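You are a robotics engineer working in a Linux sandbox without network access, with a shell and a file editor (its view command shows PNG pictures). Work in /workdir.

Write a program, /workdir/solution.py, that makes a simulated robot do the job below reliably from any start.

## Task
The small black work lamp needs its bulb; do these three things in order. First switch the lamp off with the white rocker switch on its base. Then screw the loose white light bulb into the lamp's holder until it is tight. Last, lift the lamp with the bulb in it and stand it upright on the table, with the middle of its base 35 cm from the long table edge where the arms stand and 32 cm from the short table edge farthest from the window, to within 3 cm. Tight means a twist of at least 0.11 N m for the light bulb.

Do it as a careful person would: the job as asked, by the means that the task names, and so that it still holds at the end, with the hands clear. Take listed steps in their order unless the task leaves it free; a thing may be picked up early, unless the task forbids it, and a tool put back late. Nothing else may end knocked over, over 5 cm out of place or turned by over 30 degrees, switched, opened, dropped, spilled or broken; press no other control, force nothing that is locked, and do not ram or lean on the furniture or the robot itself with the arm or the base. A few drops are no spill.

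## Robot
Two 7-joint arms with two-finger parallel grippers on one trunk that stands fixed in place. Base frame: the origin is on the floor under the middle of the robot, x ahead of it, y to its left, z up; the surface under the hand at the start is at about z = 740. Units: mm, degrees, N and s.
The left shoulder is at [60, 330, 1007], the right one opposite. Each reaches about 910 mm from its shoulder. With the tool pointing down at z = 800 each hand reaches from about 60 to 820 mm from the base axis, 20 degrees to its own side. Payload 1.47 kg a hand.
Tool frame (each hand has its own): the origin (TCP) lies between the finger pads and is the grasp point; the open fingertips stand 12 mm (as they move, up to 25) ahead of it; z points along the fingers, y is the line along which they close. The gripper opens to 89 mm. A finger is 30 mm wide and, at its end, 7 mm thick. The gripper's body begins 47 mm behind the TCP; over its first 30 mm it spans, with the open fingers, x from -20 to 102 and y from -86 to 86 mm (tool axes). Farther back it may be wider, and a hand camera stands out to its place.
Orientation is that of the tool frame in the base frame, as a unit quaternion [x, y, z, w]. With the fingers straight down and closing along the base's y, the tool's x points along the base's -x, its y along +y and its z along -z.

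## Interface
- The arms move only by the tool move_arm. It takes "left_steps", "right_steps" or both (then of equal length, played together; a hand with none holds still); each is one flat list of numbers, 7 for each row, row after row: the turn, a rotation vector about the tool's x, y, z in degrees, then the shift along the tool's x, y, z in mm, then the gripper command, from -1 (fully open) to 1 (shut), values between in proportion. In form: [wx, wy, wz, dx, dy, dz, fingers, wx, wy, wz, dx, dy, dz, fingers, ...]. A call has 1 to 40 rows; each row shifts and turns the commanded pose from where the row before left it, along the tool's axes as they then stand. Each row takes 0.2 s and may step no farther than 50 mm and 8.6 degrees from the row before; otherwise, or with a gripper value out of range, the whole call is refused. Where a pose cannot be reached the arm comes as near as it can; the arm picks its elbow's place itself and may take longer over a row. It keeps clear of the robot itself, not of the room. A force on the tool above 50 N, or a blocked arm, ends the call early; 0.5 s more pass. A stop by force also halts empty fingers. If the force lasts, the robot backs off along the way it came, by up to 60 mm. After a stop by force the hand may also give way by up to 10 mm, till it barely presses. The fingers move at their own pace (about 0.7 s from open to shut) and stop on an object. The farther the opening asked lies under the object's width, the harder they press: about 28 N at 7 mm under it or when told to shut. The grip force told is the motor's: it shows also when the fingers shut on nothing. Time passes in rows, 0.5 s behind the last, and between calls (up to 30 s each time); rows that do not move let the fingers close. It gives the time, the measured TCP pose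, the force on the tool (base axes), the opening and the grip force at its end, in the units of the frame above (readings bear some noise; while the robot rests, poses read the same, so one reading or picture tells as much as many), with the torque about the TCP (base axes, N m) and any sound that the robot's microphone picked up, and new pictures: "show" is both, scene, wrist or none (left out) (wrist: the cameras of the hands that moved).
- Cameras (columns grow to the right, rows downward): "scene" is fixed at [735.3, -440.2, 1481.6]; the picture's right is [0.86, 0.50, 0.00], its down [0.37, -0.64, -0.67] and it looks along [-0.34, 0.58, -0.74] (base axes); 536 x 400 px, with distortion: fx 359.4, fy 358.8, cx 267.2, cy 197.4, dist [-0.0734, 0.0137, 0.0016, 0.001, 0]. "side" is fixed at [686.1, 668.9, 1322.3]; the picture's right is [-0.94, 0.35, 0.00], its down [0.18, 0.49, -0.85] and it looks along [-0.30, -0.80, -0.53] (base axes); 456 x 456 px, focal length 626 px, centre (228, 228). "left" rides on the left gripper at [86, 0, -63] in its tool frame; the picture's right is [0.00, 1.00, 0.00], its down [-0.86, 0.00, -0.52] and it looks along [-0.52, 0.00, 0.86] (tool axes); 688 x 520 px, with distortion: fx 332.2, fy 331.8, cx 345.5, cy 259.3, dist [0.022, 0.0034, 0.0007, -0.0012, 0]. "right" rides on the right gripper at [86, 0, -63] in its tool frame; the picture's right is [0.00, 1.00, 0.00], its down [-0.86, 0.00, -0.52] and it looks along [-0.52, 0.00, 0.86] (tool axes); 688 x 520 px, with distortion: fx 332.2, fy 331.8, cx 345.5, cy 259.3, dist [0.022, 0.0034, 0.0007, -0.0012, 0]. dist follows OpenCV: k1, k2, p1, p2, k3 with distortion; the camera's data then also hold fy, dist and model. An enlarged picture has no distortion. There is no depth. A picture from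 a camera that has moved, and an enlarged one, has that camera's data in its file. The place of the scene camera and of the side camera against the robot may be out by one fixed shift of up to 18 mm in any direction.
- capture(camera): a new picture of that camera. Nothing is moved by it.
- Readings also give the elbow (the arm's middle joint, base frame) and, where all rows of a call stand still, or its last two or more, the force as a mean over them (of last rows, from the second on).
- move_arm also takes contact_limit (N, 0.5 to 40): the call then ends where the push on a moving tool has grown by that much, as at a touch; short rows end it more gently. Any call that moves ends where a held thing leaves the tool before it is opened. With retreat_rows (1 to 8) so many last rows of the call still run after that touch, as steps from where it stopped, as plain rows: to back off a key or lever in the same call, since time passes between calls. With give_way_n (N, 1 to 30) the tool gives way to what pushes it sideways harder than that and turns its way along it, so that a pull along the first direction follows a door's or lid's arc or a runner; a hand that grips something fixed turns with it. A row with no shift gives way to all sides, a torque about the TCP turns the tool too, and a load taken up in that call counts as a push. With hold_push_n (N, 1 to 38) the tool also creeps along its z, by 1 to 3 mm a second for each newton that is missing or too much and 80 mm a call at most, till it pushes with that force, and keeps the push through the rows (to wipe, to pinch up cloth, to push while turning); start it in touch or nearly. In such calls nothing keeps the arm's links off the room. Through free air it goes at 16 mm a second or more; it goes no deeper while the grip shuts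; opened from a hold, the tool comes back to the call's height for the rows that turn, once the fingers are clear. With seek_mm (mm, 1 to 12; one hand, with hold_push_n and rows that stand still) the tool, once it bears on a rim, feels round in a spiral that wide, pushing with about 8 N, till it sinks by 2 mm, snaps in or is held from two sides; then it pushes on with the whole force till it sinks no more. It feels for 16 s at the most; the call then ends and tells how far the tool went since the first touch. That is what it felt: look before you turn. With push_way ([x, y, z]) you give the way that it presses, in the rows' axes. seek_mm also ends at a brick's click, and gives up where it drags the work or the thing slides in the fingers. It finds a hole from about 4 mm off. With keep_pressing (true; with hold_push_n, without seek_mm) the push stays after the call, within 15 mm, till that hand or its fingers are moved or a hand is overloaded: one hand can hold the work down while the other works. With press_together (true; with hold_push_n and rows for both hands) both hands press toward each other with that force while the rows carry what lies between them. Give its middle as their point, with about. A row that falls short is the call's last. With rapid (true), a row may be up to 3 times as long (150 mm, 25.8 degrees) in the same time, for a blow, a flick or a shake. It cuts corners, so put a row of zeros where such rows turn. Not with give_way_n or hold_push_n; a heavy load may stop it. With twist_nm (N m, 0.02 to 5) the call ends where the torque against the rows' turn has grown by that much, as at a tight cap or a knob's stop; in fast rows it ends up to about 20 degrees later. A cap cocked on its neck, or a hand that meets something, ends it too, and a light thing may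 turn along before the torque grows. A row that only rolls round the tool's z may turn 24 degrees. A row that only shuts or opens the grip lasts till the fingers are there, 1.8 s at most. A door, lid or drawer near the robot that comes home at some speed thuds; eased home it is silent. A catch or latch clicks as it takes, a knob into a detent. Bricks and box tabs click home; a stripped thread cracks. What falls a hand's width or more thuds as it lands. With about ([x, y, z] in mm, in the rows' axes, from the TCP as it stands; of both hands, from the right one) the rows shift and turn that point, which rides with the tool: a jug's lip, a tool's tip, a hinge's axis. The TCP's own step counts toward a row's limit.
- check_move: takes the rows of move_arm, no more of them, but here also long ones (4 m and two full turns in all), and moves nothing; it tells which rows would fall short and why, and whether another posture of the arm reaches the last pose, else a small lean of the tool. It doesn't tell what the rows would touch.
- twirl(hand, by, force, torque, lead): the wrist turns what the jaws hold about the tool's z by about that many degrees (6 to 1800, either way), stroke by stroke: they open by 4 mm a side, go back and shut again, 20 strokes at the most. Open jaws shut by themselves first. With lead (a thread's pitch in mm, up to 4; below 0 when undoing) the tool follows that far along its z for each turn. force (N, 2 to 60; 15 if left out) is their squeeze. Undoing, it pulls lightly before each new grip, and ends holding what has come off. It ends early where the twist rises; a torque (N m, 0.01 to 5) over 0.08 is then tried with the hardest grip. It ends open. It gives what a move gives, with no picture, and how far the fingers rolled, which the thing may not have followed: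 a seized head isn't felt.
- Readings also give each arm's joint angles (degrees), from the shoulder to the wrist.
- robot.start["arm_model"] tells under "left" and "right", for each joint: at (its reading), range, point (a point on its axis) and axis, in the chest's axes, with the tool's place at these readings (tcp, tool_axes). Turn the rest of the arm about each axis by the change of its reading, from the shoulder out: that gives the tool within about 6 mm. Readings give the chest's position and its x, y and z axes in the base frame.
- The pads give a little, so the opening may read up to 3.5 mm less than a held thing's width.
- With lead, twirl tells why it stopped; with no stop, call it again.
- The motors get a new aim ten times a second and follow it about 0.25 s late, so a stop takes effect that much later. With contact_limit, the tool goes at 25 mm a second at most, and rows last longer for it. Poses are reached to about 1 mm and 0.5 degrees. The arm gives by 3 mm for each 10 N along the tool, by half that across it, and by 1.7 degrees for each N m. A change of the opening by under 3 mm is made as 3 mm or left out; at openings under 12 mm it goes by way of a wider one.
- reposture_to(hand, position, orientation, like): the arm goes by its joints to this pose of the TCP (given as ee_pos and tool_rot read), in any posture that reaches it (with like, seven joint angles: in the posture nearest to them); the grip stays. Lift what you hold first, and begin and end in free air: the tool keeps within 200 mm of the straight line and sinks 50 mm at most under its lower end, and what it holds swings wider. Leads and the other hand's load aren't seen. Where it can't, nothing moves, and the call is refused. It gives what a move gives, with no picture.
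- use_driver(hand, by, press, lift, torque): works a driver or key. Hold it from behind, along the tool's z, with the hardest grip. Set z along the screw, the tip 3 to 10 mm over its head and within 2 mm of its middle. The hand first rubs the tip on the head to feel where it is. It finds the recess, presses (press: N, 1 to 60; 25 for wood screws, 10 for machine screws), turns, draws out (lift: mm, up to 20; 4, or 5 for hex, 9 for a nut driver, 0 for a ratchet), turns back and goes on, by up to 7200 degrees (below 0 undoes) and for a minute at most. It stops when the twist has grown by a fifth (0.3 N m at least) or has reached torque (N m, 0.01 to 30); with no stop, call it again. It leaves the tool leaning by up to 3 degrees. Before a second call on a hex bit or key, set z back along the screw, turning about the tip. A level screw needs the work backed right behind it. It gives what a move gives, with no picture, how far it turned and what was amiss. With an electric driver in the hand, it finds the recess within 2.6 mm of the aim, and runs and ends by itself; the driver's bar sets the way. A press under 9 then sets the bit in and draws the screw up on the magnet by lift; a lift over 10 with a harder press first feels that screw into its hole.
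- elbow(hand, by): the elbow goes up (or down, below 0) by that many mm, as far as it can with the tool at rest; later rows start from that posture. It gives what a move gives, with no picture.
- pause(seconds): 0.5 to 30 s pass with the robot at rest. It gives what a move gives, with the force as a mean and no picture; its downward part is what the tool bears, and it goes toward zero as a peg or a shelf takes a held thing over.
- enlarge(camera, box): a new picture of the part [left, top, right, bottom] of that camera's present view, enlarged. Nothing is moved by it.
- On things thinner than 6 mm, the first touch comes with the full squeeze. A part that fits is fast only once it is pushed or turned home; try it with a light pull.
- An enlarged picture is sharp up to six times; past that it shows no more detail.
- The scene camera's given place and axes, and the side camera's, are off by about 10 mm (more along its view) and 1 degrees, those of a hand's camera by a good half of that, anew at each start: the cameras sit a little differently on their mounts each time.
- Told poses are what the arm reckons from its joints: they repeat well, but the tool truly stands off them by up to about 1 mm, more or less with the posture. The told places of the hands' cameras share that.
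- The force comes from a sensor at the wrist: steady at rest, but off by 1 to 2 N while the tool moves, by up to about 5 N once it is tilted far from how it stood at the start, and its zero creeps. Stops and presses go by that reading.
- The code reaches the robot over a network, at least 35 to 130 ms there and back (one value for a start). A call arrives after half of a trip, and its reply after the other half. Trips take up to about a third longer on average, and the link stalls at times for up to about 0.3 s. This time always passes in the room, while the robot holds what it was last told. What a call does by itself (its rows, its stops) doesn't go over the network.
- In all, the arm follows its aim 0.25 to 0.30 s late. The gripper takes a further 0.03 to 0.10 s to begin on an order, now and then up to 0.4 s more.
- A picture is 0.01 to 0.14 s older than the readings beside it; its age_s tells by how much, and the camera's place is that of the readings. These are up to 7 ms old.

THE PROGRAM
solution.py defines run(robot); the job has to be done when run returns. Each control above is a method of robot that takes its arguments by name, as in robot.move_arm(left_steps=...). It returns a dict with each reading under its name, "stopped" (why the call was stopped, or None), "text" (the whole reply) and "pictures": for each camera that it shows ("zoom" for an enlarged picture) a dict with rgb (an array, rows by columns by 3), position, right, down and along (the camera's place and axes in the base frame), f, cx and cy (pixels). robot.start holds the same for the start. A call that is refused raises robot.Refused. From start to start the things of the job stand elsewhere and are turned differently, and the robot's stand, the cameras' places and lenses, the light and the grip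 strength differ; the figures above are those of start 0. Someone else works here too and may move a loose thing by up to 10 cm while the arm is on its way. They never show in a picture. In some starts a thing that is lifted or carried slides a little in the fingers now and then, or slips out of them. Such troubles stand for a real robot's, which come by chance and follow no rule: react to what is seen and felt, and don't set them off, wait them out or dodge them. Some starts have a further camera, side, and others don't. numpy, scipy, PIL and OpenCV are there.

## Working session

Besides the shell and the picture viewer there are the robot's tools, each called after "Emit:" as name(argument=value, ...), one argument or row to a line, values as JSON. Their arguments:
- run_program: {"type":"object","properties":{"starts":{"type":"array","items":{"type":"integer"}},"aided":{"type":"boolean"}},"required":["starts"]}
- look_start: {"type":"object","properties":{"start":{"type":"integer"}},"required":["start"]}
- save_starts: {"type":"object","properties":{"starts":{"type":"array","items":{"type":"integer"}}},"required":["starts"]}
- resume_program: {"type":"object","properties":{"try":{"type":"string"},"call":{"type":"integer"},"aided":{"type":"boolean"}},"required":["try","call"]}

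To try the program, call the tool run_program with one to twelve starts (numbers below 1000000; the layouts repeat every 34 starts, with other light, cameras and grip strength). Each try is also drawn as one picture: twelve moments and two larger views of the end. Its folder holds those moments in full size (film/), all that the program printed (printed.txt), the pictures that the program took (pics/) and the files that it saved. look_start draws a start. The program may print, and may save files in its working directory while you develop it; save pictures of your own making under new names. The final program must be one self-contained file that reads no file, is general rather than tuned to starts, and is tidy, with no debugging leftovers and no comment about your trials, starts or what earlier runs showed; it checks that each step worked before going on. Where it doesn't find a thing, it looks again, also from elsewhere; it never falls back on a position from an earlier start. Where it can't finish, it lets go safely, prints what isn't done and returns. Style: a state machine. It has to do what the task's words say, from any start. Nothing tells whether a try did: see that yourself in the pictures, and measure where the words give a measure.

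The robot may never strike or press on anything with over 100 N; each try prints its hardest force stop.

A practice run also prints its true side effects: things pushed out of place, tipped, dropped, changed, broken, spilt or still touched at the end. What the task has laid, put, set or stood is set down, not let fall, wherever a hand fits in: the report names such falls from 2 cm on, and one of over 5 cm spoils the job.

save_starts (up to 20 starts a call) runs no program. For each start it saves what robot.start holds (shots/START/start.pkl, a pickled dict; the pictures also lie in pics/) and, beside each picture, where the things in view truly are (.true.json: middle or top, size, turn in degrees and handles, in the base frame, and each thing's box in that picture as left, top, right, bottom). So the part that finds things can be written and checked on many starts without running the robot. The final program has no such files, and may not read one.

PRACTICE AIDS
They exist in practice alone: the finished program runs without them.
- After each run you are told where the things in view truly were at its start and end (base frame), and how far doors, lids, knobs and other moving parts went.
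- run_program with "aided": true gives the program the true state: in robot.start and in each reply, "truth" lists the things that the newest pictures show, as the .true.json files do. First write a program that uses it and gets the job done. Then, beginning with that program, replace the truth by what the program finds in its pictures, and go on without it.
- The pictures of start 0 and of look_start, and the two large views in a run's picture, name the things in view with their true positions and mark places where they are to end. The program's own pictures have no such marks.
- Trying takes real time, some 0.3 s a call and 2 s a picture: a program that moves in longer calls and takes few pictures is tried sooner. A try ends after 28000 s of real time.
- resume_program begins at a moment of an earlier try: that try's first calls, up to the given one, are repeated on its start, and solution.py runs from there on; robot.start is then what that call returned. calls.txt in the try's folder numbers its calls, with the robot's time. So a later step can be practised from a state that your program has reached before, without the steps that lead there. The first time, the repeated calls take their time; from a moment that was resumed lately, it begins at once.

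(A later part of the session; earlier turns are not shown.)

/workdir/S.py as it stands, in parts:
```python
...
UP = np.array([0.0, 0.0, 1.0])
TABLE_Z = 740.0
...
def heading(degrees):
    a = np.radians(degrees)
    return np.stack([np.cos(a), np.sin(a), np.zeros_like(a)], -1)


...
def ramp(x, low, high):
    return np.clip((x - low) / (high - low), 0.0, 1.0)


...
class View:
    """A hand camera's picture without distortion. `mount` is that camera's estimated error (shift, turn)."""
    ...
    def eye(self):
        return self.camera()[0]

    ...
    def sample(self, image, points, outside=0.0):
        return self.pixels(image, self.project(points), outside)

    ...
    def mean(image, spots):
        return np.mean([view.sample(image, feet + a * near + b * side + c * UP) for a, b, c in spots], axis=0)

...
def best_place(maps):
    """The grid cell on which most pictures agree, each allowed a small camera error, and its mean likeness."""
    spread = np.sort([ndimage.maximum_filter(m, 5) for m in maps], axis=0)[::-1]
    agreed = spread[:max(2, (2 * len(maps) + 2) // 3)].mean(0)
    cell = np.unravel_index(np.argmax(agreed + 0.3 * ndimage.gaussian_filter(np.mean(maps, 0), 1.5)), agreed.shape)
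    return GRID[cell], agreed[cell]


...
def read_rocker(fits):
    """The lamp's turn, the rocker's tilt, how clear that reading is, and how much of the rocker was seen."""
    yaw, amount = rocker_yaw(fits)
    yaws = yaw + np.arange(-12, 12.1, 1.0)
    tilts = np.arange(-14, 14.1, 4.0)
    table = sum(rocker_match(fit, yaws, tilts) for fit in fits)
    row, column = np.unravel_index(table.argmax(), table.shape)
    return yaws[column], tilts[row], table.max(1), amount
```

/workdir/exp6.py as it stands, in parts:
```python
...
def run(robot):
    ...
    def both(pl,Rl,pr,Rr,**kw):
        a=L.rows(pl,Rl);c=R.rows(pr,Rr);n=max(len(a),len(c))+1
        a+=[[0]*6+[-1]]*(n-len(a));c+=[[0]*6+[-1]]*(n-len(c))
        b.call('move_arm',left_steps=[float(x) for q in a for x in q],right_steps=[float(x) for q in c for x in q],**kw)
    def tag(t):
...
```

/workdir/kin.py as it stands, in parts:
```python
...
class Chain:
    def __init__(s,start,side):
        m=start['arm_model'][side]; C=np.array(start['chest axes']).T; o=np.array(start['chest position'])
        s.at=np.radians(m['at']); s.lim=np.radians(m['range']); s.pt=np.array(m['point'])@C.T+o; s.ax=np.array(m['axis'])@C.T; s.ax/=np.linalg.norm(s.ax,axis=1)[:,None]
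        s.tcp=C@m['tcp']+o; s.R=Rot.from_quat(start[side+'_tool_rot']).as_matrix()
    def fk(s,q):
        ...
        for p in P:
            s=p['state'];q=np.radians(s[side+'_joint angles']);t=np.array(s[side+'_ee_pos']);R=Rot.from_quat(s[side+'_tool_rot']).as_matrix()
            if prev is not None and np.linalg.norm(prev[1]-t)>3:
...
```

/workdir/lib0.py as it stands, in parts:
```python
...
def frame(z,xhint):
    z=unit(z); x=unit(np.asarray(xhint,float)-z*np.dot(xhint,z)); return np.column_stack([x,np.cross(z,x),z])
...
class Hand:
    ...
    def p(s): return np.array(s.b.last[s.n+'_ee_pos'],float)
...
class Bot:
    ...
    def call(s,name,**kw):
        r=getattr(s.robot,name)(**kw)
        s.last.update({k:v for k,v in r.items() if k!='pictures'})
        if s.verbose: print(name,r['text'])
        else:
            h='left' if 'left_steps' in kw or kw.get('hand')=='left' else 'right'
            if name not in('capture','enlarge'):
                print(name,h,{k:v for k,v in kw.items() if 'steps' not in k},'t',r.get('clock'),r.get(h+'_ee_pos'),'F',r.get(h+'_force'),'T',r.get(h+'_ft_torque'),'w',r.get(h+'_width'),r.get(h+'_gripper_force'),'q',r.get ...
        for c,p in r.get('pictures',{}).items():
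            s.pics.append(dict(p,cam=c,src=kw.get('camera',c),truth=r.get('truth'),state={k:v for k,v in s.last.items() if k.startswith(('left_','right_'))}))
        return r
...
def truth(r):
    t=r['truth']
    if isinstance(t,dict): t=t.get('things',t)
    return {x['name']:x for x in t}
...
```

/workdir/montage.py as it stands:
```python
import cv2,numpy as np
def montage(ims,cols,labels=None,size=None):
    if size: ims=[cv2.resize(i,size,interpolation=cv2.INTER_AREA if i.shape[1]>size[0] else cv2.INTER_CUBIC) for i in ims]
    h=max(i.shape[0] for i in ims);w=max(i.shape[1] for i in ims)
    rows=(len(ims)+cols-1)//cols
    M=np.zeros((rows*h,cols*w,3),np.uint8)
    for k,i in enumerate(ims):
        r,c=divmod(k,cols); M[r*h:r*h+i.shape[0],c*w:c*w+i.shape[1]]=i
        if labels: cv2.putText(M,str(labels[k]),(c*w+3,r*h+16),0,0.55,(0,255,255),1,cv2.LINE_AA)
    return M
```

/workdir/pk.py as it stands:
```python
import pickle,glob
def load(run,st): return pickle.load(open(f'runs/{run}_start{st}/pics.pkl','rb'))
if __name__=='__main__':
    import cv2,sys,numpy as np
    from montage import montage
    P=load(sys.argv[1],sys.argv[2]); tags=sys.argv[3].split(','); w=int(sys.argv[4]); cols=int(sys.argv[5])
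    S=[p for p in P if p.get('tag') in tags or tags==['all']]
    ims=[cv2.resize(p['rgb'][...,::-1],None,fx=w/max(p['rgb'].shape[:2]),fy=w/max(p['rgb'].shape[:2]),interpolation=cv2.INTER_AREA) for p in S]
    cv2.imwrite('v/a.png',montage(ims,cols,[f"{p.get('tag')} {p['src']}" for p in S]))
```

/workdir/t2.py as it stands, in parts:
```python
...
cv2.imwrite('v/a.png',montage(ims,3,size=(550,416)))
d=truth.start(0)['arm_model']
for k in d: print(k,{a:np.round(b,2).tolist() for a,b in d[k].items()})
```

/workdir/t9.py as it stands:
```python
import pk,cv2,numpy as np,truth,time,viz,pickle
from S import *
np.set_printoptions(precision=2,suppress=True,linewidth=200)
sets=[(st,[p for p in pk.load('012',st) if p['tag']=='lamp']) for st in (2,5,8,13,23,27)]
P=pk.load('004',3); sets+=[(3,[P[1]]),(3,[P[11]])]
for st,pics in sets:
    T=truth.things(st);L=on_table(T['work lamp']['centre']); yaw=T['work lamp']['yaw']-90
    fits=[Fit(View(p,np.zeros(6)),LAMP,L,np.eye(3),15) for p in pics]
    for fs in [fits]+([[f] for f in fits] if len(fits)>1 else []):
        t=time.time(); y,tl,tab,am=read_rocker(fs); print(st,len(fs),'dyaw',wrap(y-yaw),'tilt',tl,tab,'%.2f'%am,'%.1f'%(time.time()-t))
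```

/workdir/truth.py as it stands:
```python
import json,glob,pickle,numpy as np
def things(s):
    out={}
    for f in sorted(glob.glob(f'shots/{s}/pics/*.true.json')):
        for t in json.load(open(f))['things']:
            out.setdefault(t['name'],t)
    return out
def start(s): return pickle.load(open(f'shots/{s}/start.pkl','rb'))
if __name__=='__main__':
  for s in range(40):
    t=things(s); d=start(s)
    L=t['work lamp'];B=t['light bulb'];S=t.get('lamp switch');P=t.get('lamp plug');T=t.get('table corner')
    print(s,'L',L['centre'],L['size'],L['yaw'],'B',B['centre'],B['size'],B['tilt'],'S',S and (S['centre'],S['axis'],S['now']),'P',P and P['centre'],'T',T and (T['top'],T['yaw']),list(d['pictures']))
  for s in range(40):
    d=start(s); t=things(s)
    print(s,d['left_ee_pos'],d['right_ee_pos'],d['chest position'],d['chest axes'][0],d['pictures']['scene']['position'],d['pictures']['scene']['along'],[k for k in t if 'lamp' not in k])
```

View /workdir/v/a.png

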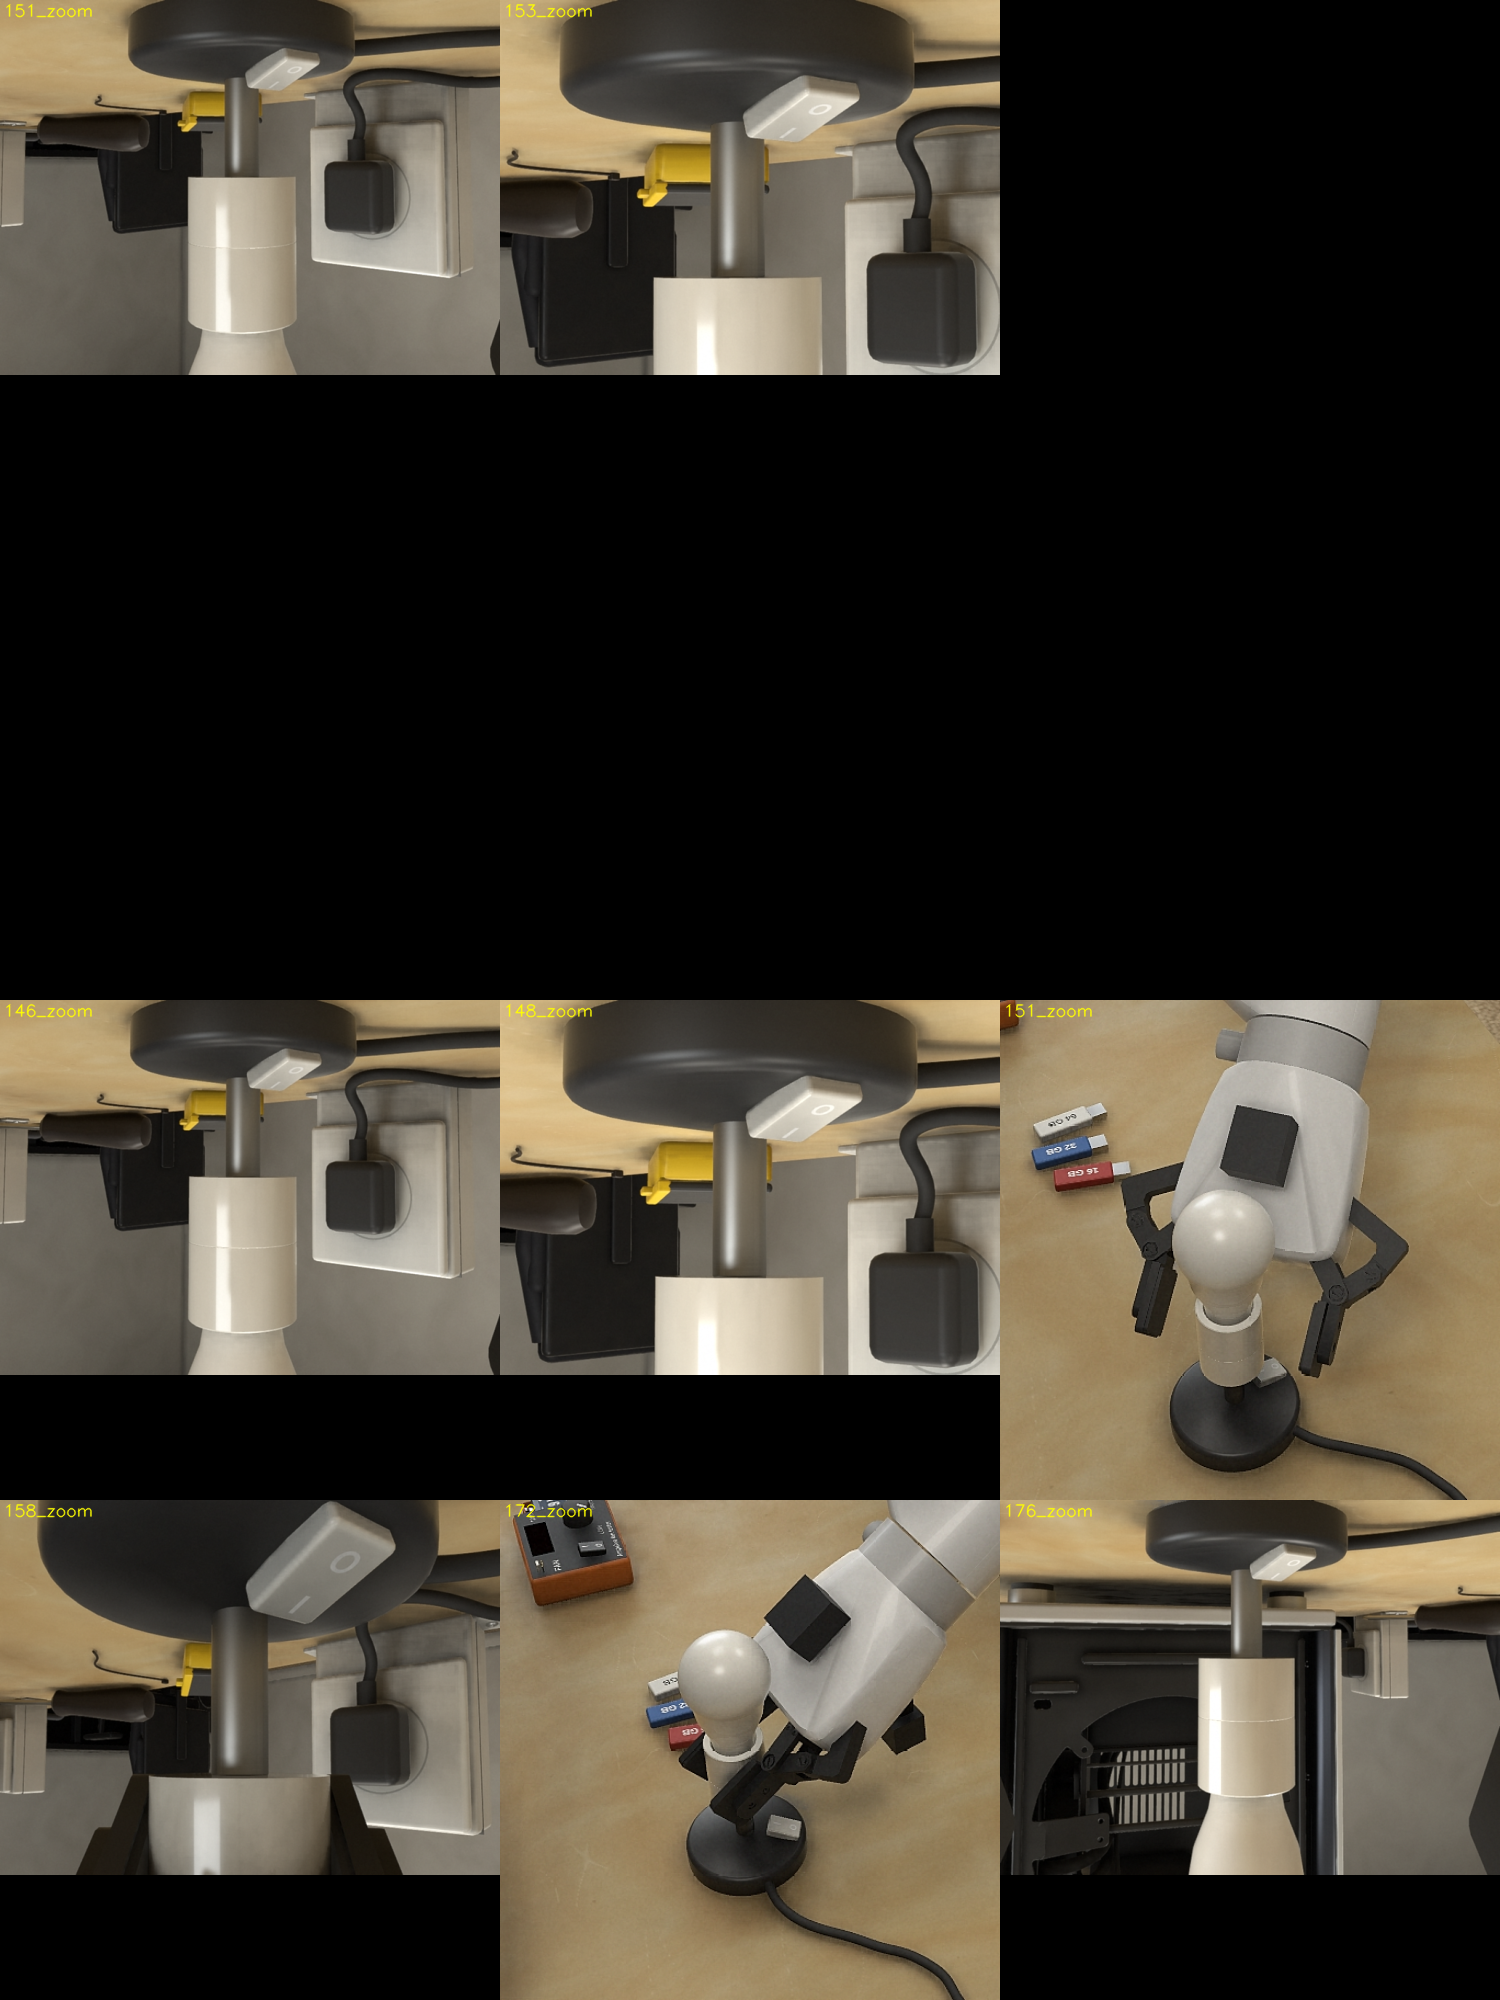

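```bash
cd /workdir && sed -i 's/^ROCKER_PIVOT = .*/ROCKER_PIVOT = np.array([24.7, 2.1, 17.4])/; s/^ROCKER_HALF = .*/ROCKER_HALF = np.array([9.65, 6.6])/; s/^ROCKER_TOP = .*/ROCKER_TOP = 4.4\nROCKER_ON, ROCKER_OFF = 1.5, -18.5/; s/tilts = np.arange(-14, 14.1, 4.0)/tilts = np.arange(-22.5, 10, 4.0)/' src/e_rocker.py && cat > src/f_room.py <<'E'


def table_edge(views, outward, stretch, span):
    """The straight edge of the table that faces azimuth `outward`, as (normal, distance), or None."""
    distances = np.arange(*span, 2.0)
    best = None
    for skew in np.arange(-8, 8.1, 0.5):
        normal = heading(outward + skew)
        points = distances[:, None, None] * normal + np.linspace(*stretch, 40)[:, None] * np.cross(UP, normal) + TABLE_Z * UP
        votes = np.zeros(points.shape[:2])
        for view in views:
            inner, outer = (view.sample(view.light, points + d * normal, np.nan) for d in (-5, 5))
            wood = view.sample(view.ground.astype(np.float32), points - 5 * normal) > 0.5
            votes = np.maximum(votes, wood * (inner > -0.3) * ramp(np.nan_to_num(inner - outer), 0.05, 0.15))
        score = ndimage.uniform_filter1d(votes.mean(1), 5)
        strong = np.flatnonzero(score > 0.5)
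        if len(strong):
            first = strong[0] + score[strong[0]:strong[0] + 8].argmax()
            if best is None or score[first] > best[0]:
                best = score[first], normal[:2], distances[first]
    return best and best[1:]


class Room:
    """Distances to the table and to the bulky things on it; space counts as taken until a picture shows it empty."""

    CELL = 6.0
    LOW = np.array([120.0, -560.0, TABLE_Z - 6.0])

    def __init__(self):
        self.cells = self.LOW + self.CELL * np.moveaxis(np.indices((140, 187, 80)), 0, -1)
        self.heights = np.full(self.cells.shape[:2], np.inf)
        self.field = None

    def carve(self, view):
        ground = cv2.erode(cv2.medianBlur(view.ground.astype(np.uint8), 5), np.ones((3, 3), np.uint8))
        levels = self.cells[:, :, 1::2]
        free = view.sample(ground.astype(np.float32), levels) > 0.9
        self.heights = np.minimum(self.heights, np.where(free, levels[..., 2], np.inf).min(2))
        self.field = None

    def distance(self, points):
        if self.field is None:
            self.bulk = ndimage.grey_opening(np.minimum(self.heights, 2000.0), size=(6, 6))
            self.field = self.CELL * ndimage.distance_transform_edt(self.cells[..., 2] > self.bulk[..., None] + 1)
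        cells = np.moveaxis((points - self.LOW) / self.CELL, -1, 0)
        return ndimage.map_coordinates(self.field, cells, order=1, mode="nearest")
E
cat src/*.py > S.py; python t9.py | grep -v " 0.0[0-9] 0..$"; cat > t11.py <<'E'
import pk,cv2,numpy as np,truth,time,viz,pickle,S
from S import *
from montage import montage
np.set_printoptions(precision=2,suppress=True,linewidth=200)
M=pickle.load(open('v/mounts.pkl','rb'));ims=[]
for st in (2,5,8,13,23,27):
    T=truth.things(st);C=T['table corner']['top'];P=pk.load('012',st); used=P[-1]['src']
    V=lambda tags:[View(p,M[st][:6] if p['src']==used else np.zeros(6)) for p in P if p['tag'] in tags and p['src'] in('left','right')]
    t=time.time(); a=table_edge(V(['edge']),180,(-150,200),(-420,-100)); b=table_edge(V(['edge','far']),90,(-560,-320),(100,520))
    print(st,a,C[0]-350,b,C[1]+360,'%.1f'%(time.time()-t))
    R=Room(); t=time.time()
    for v in V(['start','edge','far','lamp_wide']): R.carve(v)
    R.distance(np.zeros((1,3))); print(time.time()-t)
    im=cv2.applyColorMap(np.clip((R.bulk-740)*1.5,0,255).astype(np.uint8),cv2.COLORMAP_TURBO); im=cv2.resize(im,None,fx=3,fy=3,interpolation=cv2.INTER_NEAREST)
    for q in(T['work lamp']['centre'],T['light bulb']['centre'],T['lamp plug']['centre'],[C[0]+160,C[1],0]):
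        c=((np.array(q)-R.LOW)/6+.5)*3; cv2.circle(im,(int(c[1]),int(c[0])),3,(255,255,255),-1)
    ims.append(im[::-1,::-1])
cv2.imwrite('v/a.png',montage(ims,3))
E
python t11.py
```

```text
2 3 dyaw 0.0 tilt -2.5 [0.36 0.46 0.52 0.57 0.67 0.72 0.69 0.61 0.58] 0.86 0.1
2 1 dyaw 0.0 tilt -2.5 [0.36 0.46 0.52 0.57 0.67 0.72 0.69 0.61 0.58] 0.86 0.1
5 3 dyaw -1.0 tilt 1.5 [1.1  1.29 1.53 1.81 2.12 2.45 2.48 2.35 2.06] 2.68 0.4
5 1 dyaw -2.0 tilt -2.5 [0.33 0.4  0.51 0.64 0.77 0.84 0.84 0.84 0.79] 0.90 0.1
5 1 dyaw -1.0 tilt 1.5 [0.26 0.35 0.49 0.63 0.78 0.85 0.87 0.79 0.68] 0.91 0.1
5 1 dyaw -1.0 tilt 1.5 [0.51 0.54 0.54 0.55 0.61 0.76 0.8  0.73 0.62] 0.86 0.2
8 3 dyaw 0.0 tilt 1.5 [0.39 0.41 0.45 0.54 0.74 0.87 0.93 0.91 0.85] 1.12 0.1
8 1 dyaw 0.0 tilt 1.5 [0.39 0.41 0.45 0.54 0.74 0.87 0.93 0.91 0.85] 0.96 0.1
8 1 dyaw -14.0 tilt -22.5 [0. 0. 0. 0. 0. 0. 0. 0. 0.] 0.16 0.0
13 3 dyaw -1.0 tilt 1.5 [0.12 0.16 0.26 0.31 0.34 0.39 0.45 0.44 0.38] 0.42 0.2
13 1 dyaw -1.0 tilt 1.5 [0.12 0.16 0.26 0.31 0.34 0.39 0.45 0.44 0.38] 0.42 0.2
23 3 dyaw -1.0 tilt 1.5 [0.11 0.21 0.32 0.36 0.43 0.53 0.63 0.63 0.53] 0.89 0.1
23 1 dyaw -1.0 tilt 1.5 [0.11 0.21 0.32 0.36 0.43 0.53 0.63 0.63 0.53] 0.89 0.1
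27 3 dyaw 1.0 tilt 1.5 [1.1  1.28 1.47 1.74 2.1  2.3  2.35 2.18 1.89] 2.59 0.4
27 1 dyaw 0.0 tilt -2.5 [0.37 0.41 0.48 0.55 0.67 0.76 0.75 0.68 0.6 ] 0.89 0.1
27 1 dyaw 2.0 tilt 5.5 [0.44 0.51 0.58 0.7  0.76 0.79 0.82 0.83 0.75] 0.86 0.1
27 1 dyaw 2.0 tilt 1.5 [0.31 0.36 0.41 0.55 0.7  0.79 0.79 0.71 0.57] 0.84 0.1
3 1 dyaw 1.0 tilt -2.5 [0.58 0.62 0.67 0.73 0.83 0.86 0.83 0.76 0.61] 0.87 0.1
3 1 dyaw 0.0 tilt -18.5 [0.91 0.93 0.92 0.88 0.78 0.72 0.72 0.71 0.72] 0.86 0.1
2 (array([-1.  ,  0.03]), np.float64(-276.0)) 280.0 (array([-0.04,  1.  ]), np.float64(258.0)) 290.0 0.5
0.7899866104125977
5 (array([-1.  ,  0.03]), np.float64(-176.0)) 180.0 (array([-0.03,  1.  ]), np.float64(322.0)) 340.0 0.4
0.715764045715332
8 (array([-1.  ,  0.02]), np.float64(-278.0)) 280.0 (array([-0.03,  1.  ]), np.float64(216.0)) 240.0 0.4
0.7912111282348633
13 (array([-1.  ,  0.01]), np.float64(-278.0)) 280.0 (array([0., 1.]), np.float64(234.0)) 240.0 0.4
0.7533798217773438
23 (array([-1.  ,  0.01]), np.float64(-230.0)) 230.0 (array([-0.02,  1.  ]), np.float64(226.0)) 240.0 0.4
0.6908698081970215
27 (array([-1.  ,  0.01]), np.float64(-180.0)) 180.0 (array([-0.03,  1.  ]), np.float64(276.0)) 290.0 0.4
0.6906070709228516
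```

View /workdir/v/a.png

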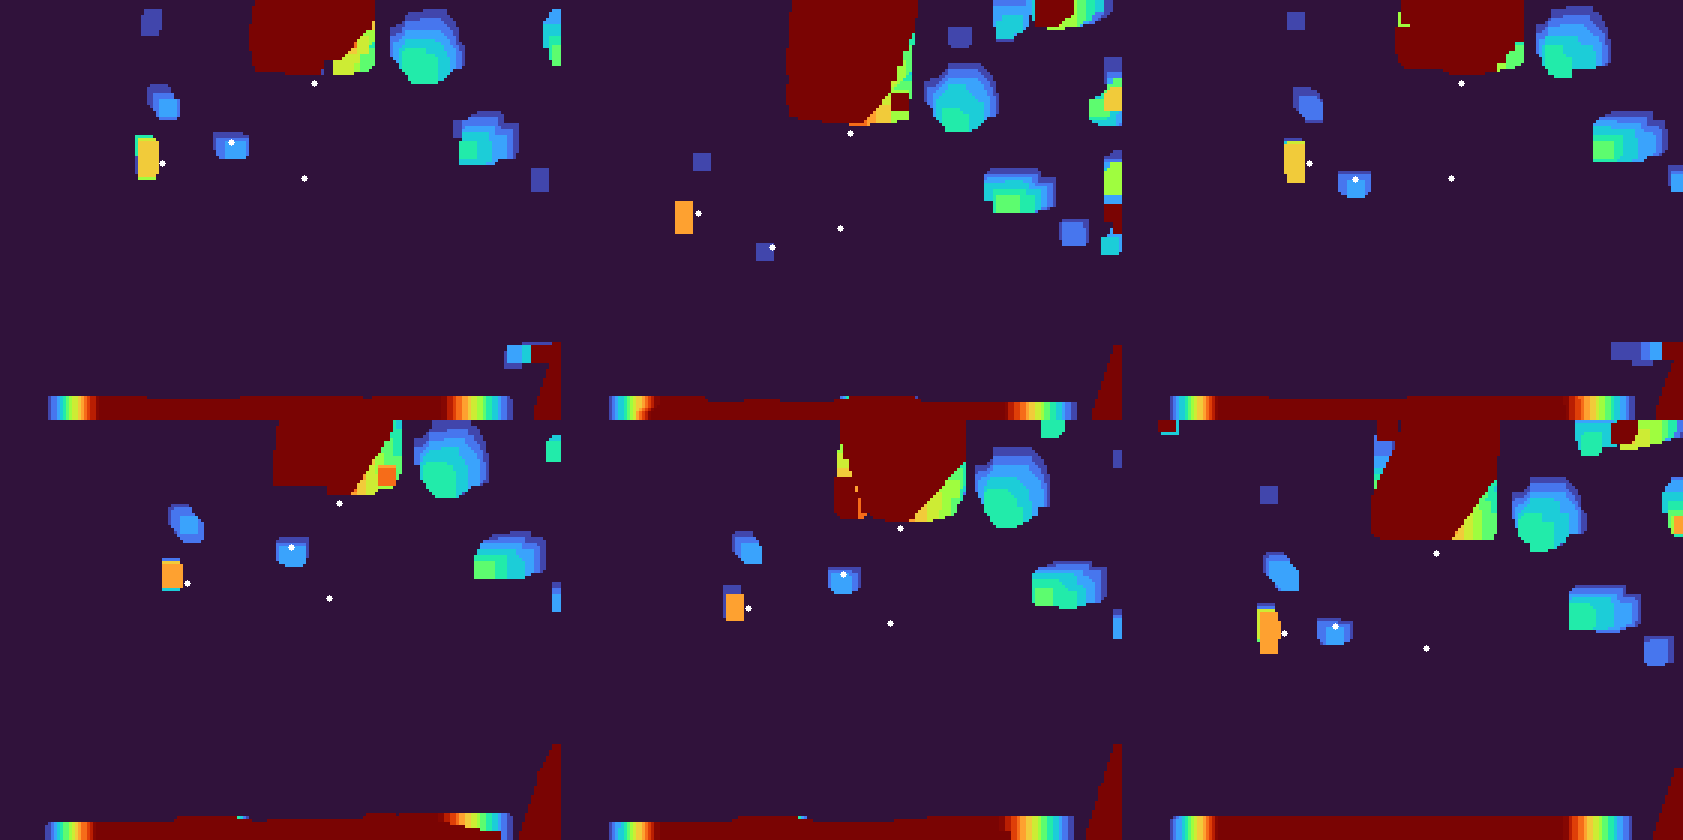

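```bash
cd /workdir && cat > src/f_room.py <<'E'


def table_edge(views, outward, stretch, span):
    """The table's straight edge that faces azimuth `outward`, as (normal, distance), or None."""
    distances = np.arange(*span, 2.0)
    normals = heading(outward + np.arange(-8, 8.1, 0.25))
    scores = []
    for normal in normals:
        points = distances[:, None, None] * normal + np.linspace(*stretch, 40)[:, None] * np.cross(UP, normal) + TABLE_Z * UP
        votes = 0.0
        for view in views:
            inner, outer = (view.sample(view.light, points + d * normal, np.nan) for d in (-3, 3))
            step = ndimage.gaussian_filter1d(np.nan_to_num(inner - outer), 1.0, axis=0)
            wood = (np.abs(view.sample(view.blueness, points - 4 * normal)) < 0.19) & (inner > -0.3)
            votes = votes + (wood & (step > 0.08) & (step == ndimage.maximum_filter1d(step, 7, axis=0)))
        scores.append(np.minimum(ndimage.convolve1d(votes, [0.3, 0.7, 1.0, 0.7, 0.3], axis=0), 1).mean(1))
    best = np.argmax(np.max(scores, axis=1))
    score = scores[best]
    if score.max() < 0.35:
        return None
    first = np.argmax(score > 0.6 * score.max())
    return normals[best, :2], distances[first + score[first:first + 5].argmax()]


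class Room:
    """Distances to the table and to the bulky things on it; space counts as taken until a picture shows it empty."""

    CELL = 6.0
    LOW = np.array([120.0, -560.0, TABLE_Z - 6.0])

    def __init__(self):
        self.cells = self.LOW + self.CELL * np.moveaxis(np.indices((140, 187, 80)), 0, -1)
        self.levels = self.cells[:, :, 1:40:2]
        self.free = np.zeros(self.levels.shape[:3], bool)
        self.field = None

    def carve(self, view):
        ground = cv2.erode(cv2.medianBlur(view.ground.astype(np.uint8), 5), np.ones((3, 3), np.uint8))
        self.free |= view.sample(ground.astype(np.float32), self.levels) > 0.9
        self.field = None

    def distance(self, points):
        if self.field is None:
            airy = ndimage.minimum_filter1d(self.free, 3, axis=2, origin=-1)
            floors = airy & ~np.pad(airy, ((0, 0), (0, 0), (1, 0)))[:, :, :-1]
            heights = np.where(airy.any(2), np.where(floors, self.levels[..., 2], 0).max(2), 2000.0)
            self.bulk = ndimage.grey_opening(heights, size=(5, 5))
            self.field = self.CELL * ndimage.distance_transform_edt(self.cells[..., 2] > self.bulk[..., None] + 1)
        cells = np.moveaxis((points - self.LOW) / self.CELL, -1, 0)
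        return ndimage.map_coordinates(self.field, cells, order=1, mode="nearest")
E
cat src/*.py > S.py; sed -i "s/a=table_edge(V(\['edge'\])/U=lambda t:[v for v in V(t) if v.mount.any()];a=table_edge(U(['edge'])/; s/b=table_edge(V(/b=table_edge(U(/" t11.py; python t11.py
```

```text
2 (array([-1.  ,  0.01]), np.float64(-278.0)) 280.0 (array([0.01, 1.  ]), np.float64(286.0)) 290.0 0.5
0.6820018291473389
5 (array([-1.,  0.]), np.float64(-178.0)) 180.0 (array([-0.01,  1.  ]), np.float64(330.0)) 340.0 0.4
0.6486396789550781
8 (array([-1.  , -0.01]), np.float64(-278.0)) 280.0 (array([0., 1.]), np.float64(238.0)) 240.0 0.3
0.5039122104644775
13 (array([-1., -0.]), np.float64(-280.0)) 280.0 (array([0., 1.]), np.float64(238.0)) 240.0 0.4
0.6045129299163818
23 (array([-1.  ,  0.01]), np.float64(-230.0)) 230.0 (array([0.01, 1.  ]), np.float64(240.0)) 240.0 0.3
0.5714778900146484
27 (array([-1.  , -0.01]), np.float64(-182.0)) 180.0 (array([-0.02,  1.  ]), np.float64(280.0)) 290.0 0.3
0.5146675109863281
```

View /workdir/v/a.png

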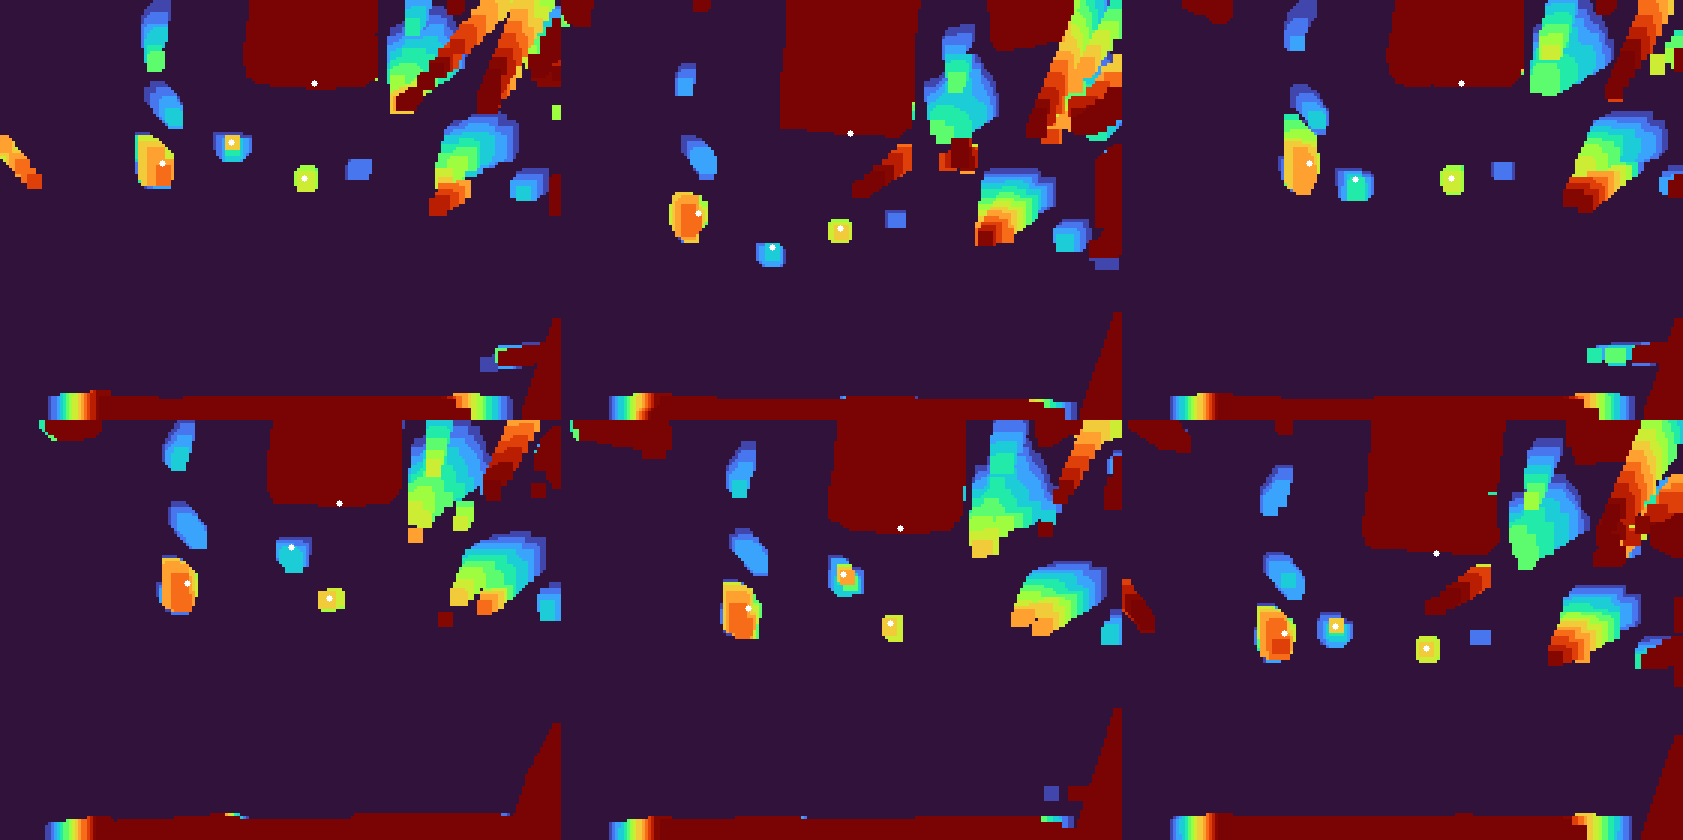

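```bash
cd /workdir && cat > src/a_base.py <<'E'
"""Switches the work lamp off, screws its bulb in and stands the lamp at a measured place on the table.

Both hand cameras look at the lamp and the bulb; models of the two are fitted to the pictures, which also
calibrates the cameras. Every motion is first played through on a model of the arm and of the room.
The job itself is the state machine in `Job`. Units are mm, degrees, N and N m, in the base frame.
"""
import itertools
from collections import Counter, namedtuple

import cv2
import numpy as np
from scipy import ndimage
from scipy.optimize import least_squares
from scipy.spatial.transform import Rotation

UP = np.array([0.0, 0.0, 1.0])
TABLE_Z = 740.0
FROM_LONG_EDGE, FROM_SHORT_EDGE = 350.0, 320.0


class Trouble(Exception):
    """A step did not go as planned."""


# ---------------------------------------------------------------- geometry

def unit(v):
    return v / np.linalg.norm(v, axis=-1, keepdims=True)


def turn(vector):
    """Rotation matrix of a rotation vector in radians."""
    return cv2.Rodrigues(np.asarray(vector, float))[0]


def turn_vector(matrix):
    return cv2.Rodrigues(np.ascontiguousarray(matrix))[0].ravel()


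def about_z(degrees):
    return turn([0.0, 0.0, np.radians(degrees)])


def heading(degrees):
    a = np.radians(degrees)
    return np.stack([np.cos(a), np.sin(a), np.zeros_like(a)], -1)


def azimuth(v):
    return np.degrees(np.arctan2(v[..., 1], v[..., 0]))


def wrap(degrees):
    return (degrees + 180.0) % 360.0 - 180.0


def ramp(x, low, high):
    return np.clip((x - low) / (high - low), 0.0, 1.0)


def soften(r):
    """Residuals whose squares give outliers little weight."""
    return np.sign(r) * np.sqrt(np.log1p(r * r))


def on_table(xy, height=0.0):
    return np.array([xy[0], xy[1], TABLE_Z + height])


def leaning(side, lean, roll=0.0):
    """Tool axes with the fingers down and the body leaning toward azimuth `side`, where at roll 0 the camera is."""
    return about_z(side) @ turn([0.0, np.radians(lean), 0.0]) @ np.diag([1.0, -1.0, -1.0]) @ about_z(roll)


class Pose(namedtuple("Pose", "origin axes")):
    def place(self, points):
        return self.origin + points @ self.axes.T

    def local(self, points):
        return (points - self.origin) @ self.axes

    def shifted(self, by):
        return Pose(self.origin + by, self.axes)

    def turned(self, degrees, centre):
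        """This pose turned about the vertical through `centre`."""
        rotation = about_z(degrees)
        return Pose(centre + rotation @ (self.origin - centre), rotation @ self.axes)

    def gap(self, other):
        angle = np.linalg.norm(turn_vector(self.axes.T @ other.axes))
        return np.linalg.norm(other.origin - self.origin), np.degrees(angle)


def path(poses, step, angle):
    """The poses after the first, with more between them so that none is over `step` and `angle` from the last."""
    out = []
    for a, b in zip(poses, poses[1:]):
        count = int(np.ceil(max(*np.divide(a.gap(b), (step, angle)), 0.01)))
        twist = turn_vector(a.axes.T @ b.axes)
        for share in np.arange(1, count + 1) / count:
            out.append(Pose(a.origin + share * (b.origin - a.origin), a.axes @ turn(share * twist)))
    return out
E
cat > src/g_arm.py <<'E'


# ---------------------------------------------------------------- the arms

OPEN, AJAR, SHUT = 89.0, 72.0, 0.0
CAMERA_PLACE, CAMERA_DIP = np.array([86.0, 0.0, -63.0]), 58.8


def fingertip_reach(width):
    return np.interp(width, [35, 54, 71, 89], [24.5, 22.0, 18.5, 12.0])


def gripper_points(width):
    """Points all over the gripper, its camera and the wrist, in the tool frame."""
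    tip, pad = fingertip_reach(width), width / 2
    boxes = [(-15, 15, pad, pad + 6.5, tip - 40, tip, 10), (-8, 8, pad + 6, pad + 13, tip - 50, tip - 8, 10),
             (-14, 14, pad + 6, pad + 27, -46, -20, 14), (-14, 14, 30, 50 + 0.41 * width, -68, -33, 14),
             (-25, 25, 0, 50, -80, -46, 13), (-35, 35, 0, 50, -150, -80, 25), (-55, -32, 0, 15, -118, -78, 20),
             (70, 108, 0, 15, -100, -62, 13), (37, 80, 0, 13, -125, -90, 22), (-35, 35, 0, 35, -290, -150, 35)]
    half = np.concatenate([list(itertools.product(*(np.linspace(a, b, int(np.ceil((b - a) / box[6])) + 1)
                                                    for a, b in zip(box[0:6:2], box[1:6:2])))) for box in boxes])
    return np.unique(np.r_[half, half * [1, -1, 1]], axis=0)


class Arm:
    """One arm: its readings, its motions, and a model of its joints that tells where a motion will take them."""

    def __init__(self, robot, readings, side):
        self.robot, self.readings, self.side = robot, readings, side
        self.opening = OPEN
        self.mount = np.zeros(6)
        model = readings["arm_model"][side]
        chest = Pose(np.array(readings["chest position"]), np.array(readings["chest axes"]).T)
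        self.rest, self.limits = np.radians(model["at"]), np.radians(model["range"]).T
        self.pivots, self.hinges = chest.place(np.array(model["point"])), unit(np.array(model["axis"]) @ chest.axes.T)
        self.rest_pose = Pose(chest.place(np.array(model["tcp"])), self.pose.axes)
        self.shoulder = self.pivots[0]

    def read(self, name):
        return np.array(self.readings[f"{self.side}_{name}"], float)

    @property
    def pose(self):
        return Pose(self.read("ee_pos"), Rotation.from_quat(self.read("tool_rot")).as_matrix())

    @property
    def joints(self):
        return np.radians(self.read("joint angles"))

    def forward(self, joints):
        """The tool's pose, and a point and the axis of each joint."""
        rotation, shift = np.eye(3), np.zeros(3)
        pivots, hinges = np.empty((7, 3)), np.empty((7, 3))
        for k in range(7):
            pivots[k], hinges[k] = rotation @ self.pivots[k] + shift, rotation @ self.hinges[k]
            rotation = rotation @ turn(self.hinges[k] * (joints[k] - self.rest[k]))
            shift = pivots[k] - rotation @ self.pivots[k]
        return Pose(rotation @ self.rest_pose.origin + shift, rotation @ self.rest_pose.axes), pivots, hinges

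    def solve(self, joints, goal, swivel=None):
        """The least change of `joints` that reaches the nearby pose `goal`; `swivel` draws the third joint that way."""
        for _ in range(2 if swivel is None else 4):
            pose, pivots, hinges = self.forward(joints)
            jacobian = np.vstack([np.cross(hinges, pose.origin - pivots).T / 300, hinges.T])
            error = np.r_[(goal.origin - pose.origin) / 300, turn_vector(goal.axes @ pose.axes.T)]
            drift = np.zeros(7)
            if swivel is not None:
                drift[2] = np.clip(np.radians(swivel) - joints[2], -0.15, 0.15)
            step = np.linalg.solve(jacobian @ jacobian.T + 1e-4 * np.eye(6), error - jacobian @ drift)
            joints = joints + drift + jacobian.T @ step
        return joints

    def follow(self, joints, poses):
        """The postures that the arm goes through along `poses`, or None where it can't do so with ease."""
        postures = []
        for pose in poses:
            before, joints = joints, self.solve(joints, pose)
            room = np.minimum(joints - self.limits[0], self.limits[1] - joints)
            room_before = np.minimum(before - self.limits[0], self.limits[1] - before)
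            cramped = (room < np.radians(4)) & (room < room_before)
            if cramped.any() or np.abs(joints - before).max() > np.radians(22) or joints[3] > np.radians(150):
                return None
            postures.append(joints)
        return postures

    def postures(self, goal):
        """Elbow-up postures that reach `goal`."""
        for swivel in (0, -30, 30):
            joints = self.rest
            for pose in path([self.rest_pose, goal], 40, 12) + [goal]:
                joints = self.solve(joints, pose, swivel)
            joints = self.solve(joints, goal)
            joints[::2] = np.radians(wrap(np.degrees(joints[::2])))
            if max(self.forward(joints)[0].gap(goal)) < 1:
                yield joints

    def call(self, control, **arguments):
        reply = getattr(self.robot, control)(**arguments)
        self.readings.update({name: value for name, value in reply.items() if name.startswith(("left_", "right_"))})
        return reply

    def rows(self, poses, step=40.0, angle=8.0):
        poses = [self.pose] + path([self.pose, *poses], step, angle)
        fingers = 1 - 2 * self.opening / OPEN
        return [[*np.degrees(turn_vector(a.axes.T @ b.axes)), *a.local(b.origin), fingers] for a, b in zip(poses, poses[1:])]

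    def move(self, poses, step=40.0, angle=8.0, **stops):
        """Goes through `poses` in straight lines; gives the reason if the motion was stopped."""
        rows = self.rows(poses, step, angle)
        for k in range(0, len(rows), 40):
            steps = {f"{self.side}_steps": np.ravel(rows[k:k + 40]).tolist()}
            stopped = self.call("move_arm", **steps, **stops)["stopped"]
            if stopped:
                return stopped
        return None

    def go(self, poses, step=40.0, angle=8.0):
        """A motion through free air, which has to arrive."""
        stopped = self.move(poses, step, angle)
        distance, angle = self.pose.gap(poses[-1])
        if stopped or distance > 12 or angle > 5:
            raise Trouble(f"the {self.side} hand did not get there ({stopped or 'out of reach'})")

    def settle(self, goal):
        for _ in range(2):
            distance, angle = self.pose.gap(goal)
            if distance > 0.4 or angle > 0.4:
                self.go([goal], 10, 4)

    def grip(self, opening):
        self.opening = opening
        self.move([self.pose])
        return float(self.read("width"))

    def reposture(self, pose, joints):
        self.call("reposture_to", hand=self.side, position=pose.origin.tolist(), like=np.degrees(joints).tolist(),
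                  orientation=Rotation.from_matrix(pose.axes).as_quat().tolist())
        if self.pose.gap(pose)[0] > 12:
            raise Trouble(f"the {self.side} arm did not change its posture")

    def wrench(self):
        """The force and the torque on the tool at rest."""
        self.call("pause", seconds=0.5)
        return self.read("force"), self.read("ft_torque")

    def view(self, points=None):
        """A picture of the hand's camera: all of it, or enlarged round `points`."""
        if points is None:
            return View(self.call("capture", camera=self.side)["pictures"][self.side], self.mount)
        picture = self.readings["pictures"][self.side]
        axes = np.array([picture["right"], picture["down"], picture["along"]]) @ self.rest_pose.axes
        local = (self.pose.local(points) - CAMERA_PLACE - self.mount[:3] @ axes) @ axes.T
        uv = picture["f"] * local[:, :2] / np.maximum(local[:, 2:], 1.0) + [picture["cx"], picture["cy"]]
        size = np.array(picture["rgb"].shape[1::-1])
        extent = size * min(1.0, np.max((np.ptp(uv, axis=0) + 50) / size))
        corner = np.clip((uv.min(0) + uv.max(0) - extent) / 2, 0, size - extent)
        box = np.r_[corner, corner + extent].astype(int).tolist()
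        return View(self.call("enlarge", camera=self.side, box=box)["pictures"]["zoom"], self.mount)
E
cat > t12.py <<'E'
import truth,numpy as np,time
from S import *
np.set_printoptions(precision=0,suppress=True,linewidth=200)
print(len(gripper_points(0)),len(gripper_points(72)))
for st in (0,5):
  d=truth.start(st)
  for side in('left','right'):
    A=Arm(None,d,side); print(side,np.degrees(A.joints))
    for P in ([702,-24,900],[567,164,900],[462,135,900]):
      t=time.time(); o=''
      for az in range(90,280,10):
        g=Pose(np.array(P,float),leaning(az,20)); q=next(A.postures(g),None)
        o+=' --' if q is None else ' %d/%d'%tuple(np.degrees(q[[3,6]]))
      print(P,o,'%.2f'%(time.time()-t))
E
cat src/*.py > S.py; python t12.py
```

```text
695 763
left [  46.  -32.  -24.  117.  -12.   93. -155.]
[702, -24, 900]  49/107 57/116 63/127 68/138 71/151 73/164 74/178 73/-167 71/-154 69/-141 64/-129 59/-119 51/-109 38/-101 -- -- -- -- -- 0.31
[567, 164, 900]  113/85 117/94 120/105 123/116 125/129 127/143 128/159 129/176 129/-165 128/-149 126/-134 124/-120 121/-109 118/-98 114/-89 111/-80 107/-71 103/-63 99/-55 0.18
[462, 135, 900]  134/89 137/99 140/111 142/123 144/138 146/154 147/172 146/-169 146/-151 144/-135 142/-121 139/-109 137/-98 134/-88 131/-79 127/-70 124/-62 121/-54 118/-47 0.14
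right [  55.  -20.  -17.  120.   -6.   80. -140.]
[702, -24, 900]  -- -- -- 33/-85 49/-93 59/-101 66/-110 71/-121 75/-132 78/-144 81/-157 82/-172 82/173 81/159 79/145 76/133 71/122 66/111 59/102 0.21
[567, 164, 900]  -- -- -- -- -- 40/-86 53/-93 61/-102 68/-111 73/-122 77/-133 80/-146 82/-159 83/-173 83/171 82/157 80/144 76/131 72/120 0.24
[462, 135, 900]  54/-35 60/-43 66/-50 72/-58 78/-66 83/-74 88/-83 93/-92 97/-101 101/-111 104/-123 107/-135 109/-149 110/-165 110/178 110/162 108/147 106/133 104/120 0.13
left [-68. -22.  49. 114.  17.  81. 156.]
[702, -24, 900]  49/107 57/116 63/127 68/138 71/151 73/164 74/178 73/-167 72/-154 69/-141 65/-129 59/-119 51/-109 39/-101 -- -- -- -- -- 0.30
[567, 164, 900]  113/85 117/94 120/105 123/116 125/128 127/143 128/159 129/176 129/-165 128/-149 126/-134 124/-120 121/-109 118/-98 114/-89 111/-80 107/-71 103/-63 99/-55 0.13
[462, 135, 900]  134/89 137/99 140/111 142/123 144/138 146/154 147/172 146/-169 146/-151 144/-135 142/-121 140/-109 137/-98 134/-88 131/-79 127/-70 124/-62 121/-54 118/-47 0.13
right [  48.   -9.  -19.  114.   -3.   75. -150.]
[702, -24, 900]  -- -- -- 33/-85 49/-93 59/-101 66/-110 71/-121 75/-132 78/-144 81/-157 82/-172 82/173 81/159 79/145 76/133 71/122 66/111 59/102 0.17
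[567, 164, 900]  -- -- -- -- -- 40/-86 53/-93 61/-102 68/-111 73/-122 77/-133 80/-146 82/-159 83/-173 83/171 82/157 80/144 76/131 72/120 0.22
[462, 135, 900]  54/-35 60/-43 66/-50 72/-58 78/-66 83/-74 88/-83 93/-91 97/-101 101/-111 104/-123 107/-135 109/-149 110/-165 110/178 110/162 108/147 106/133 104/120 0.13
```

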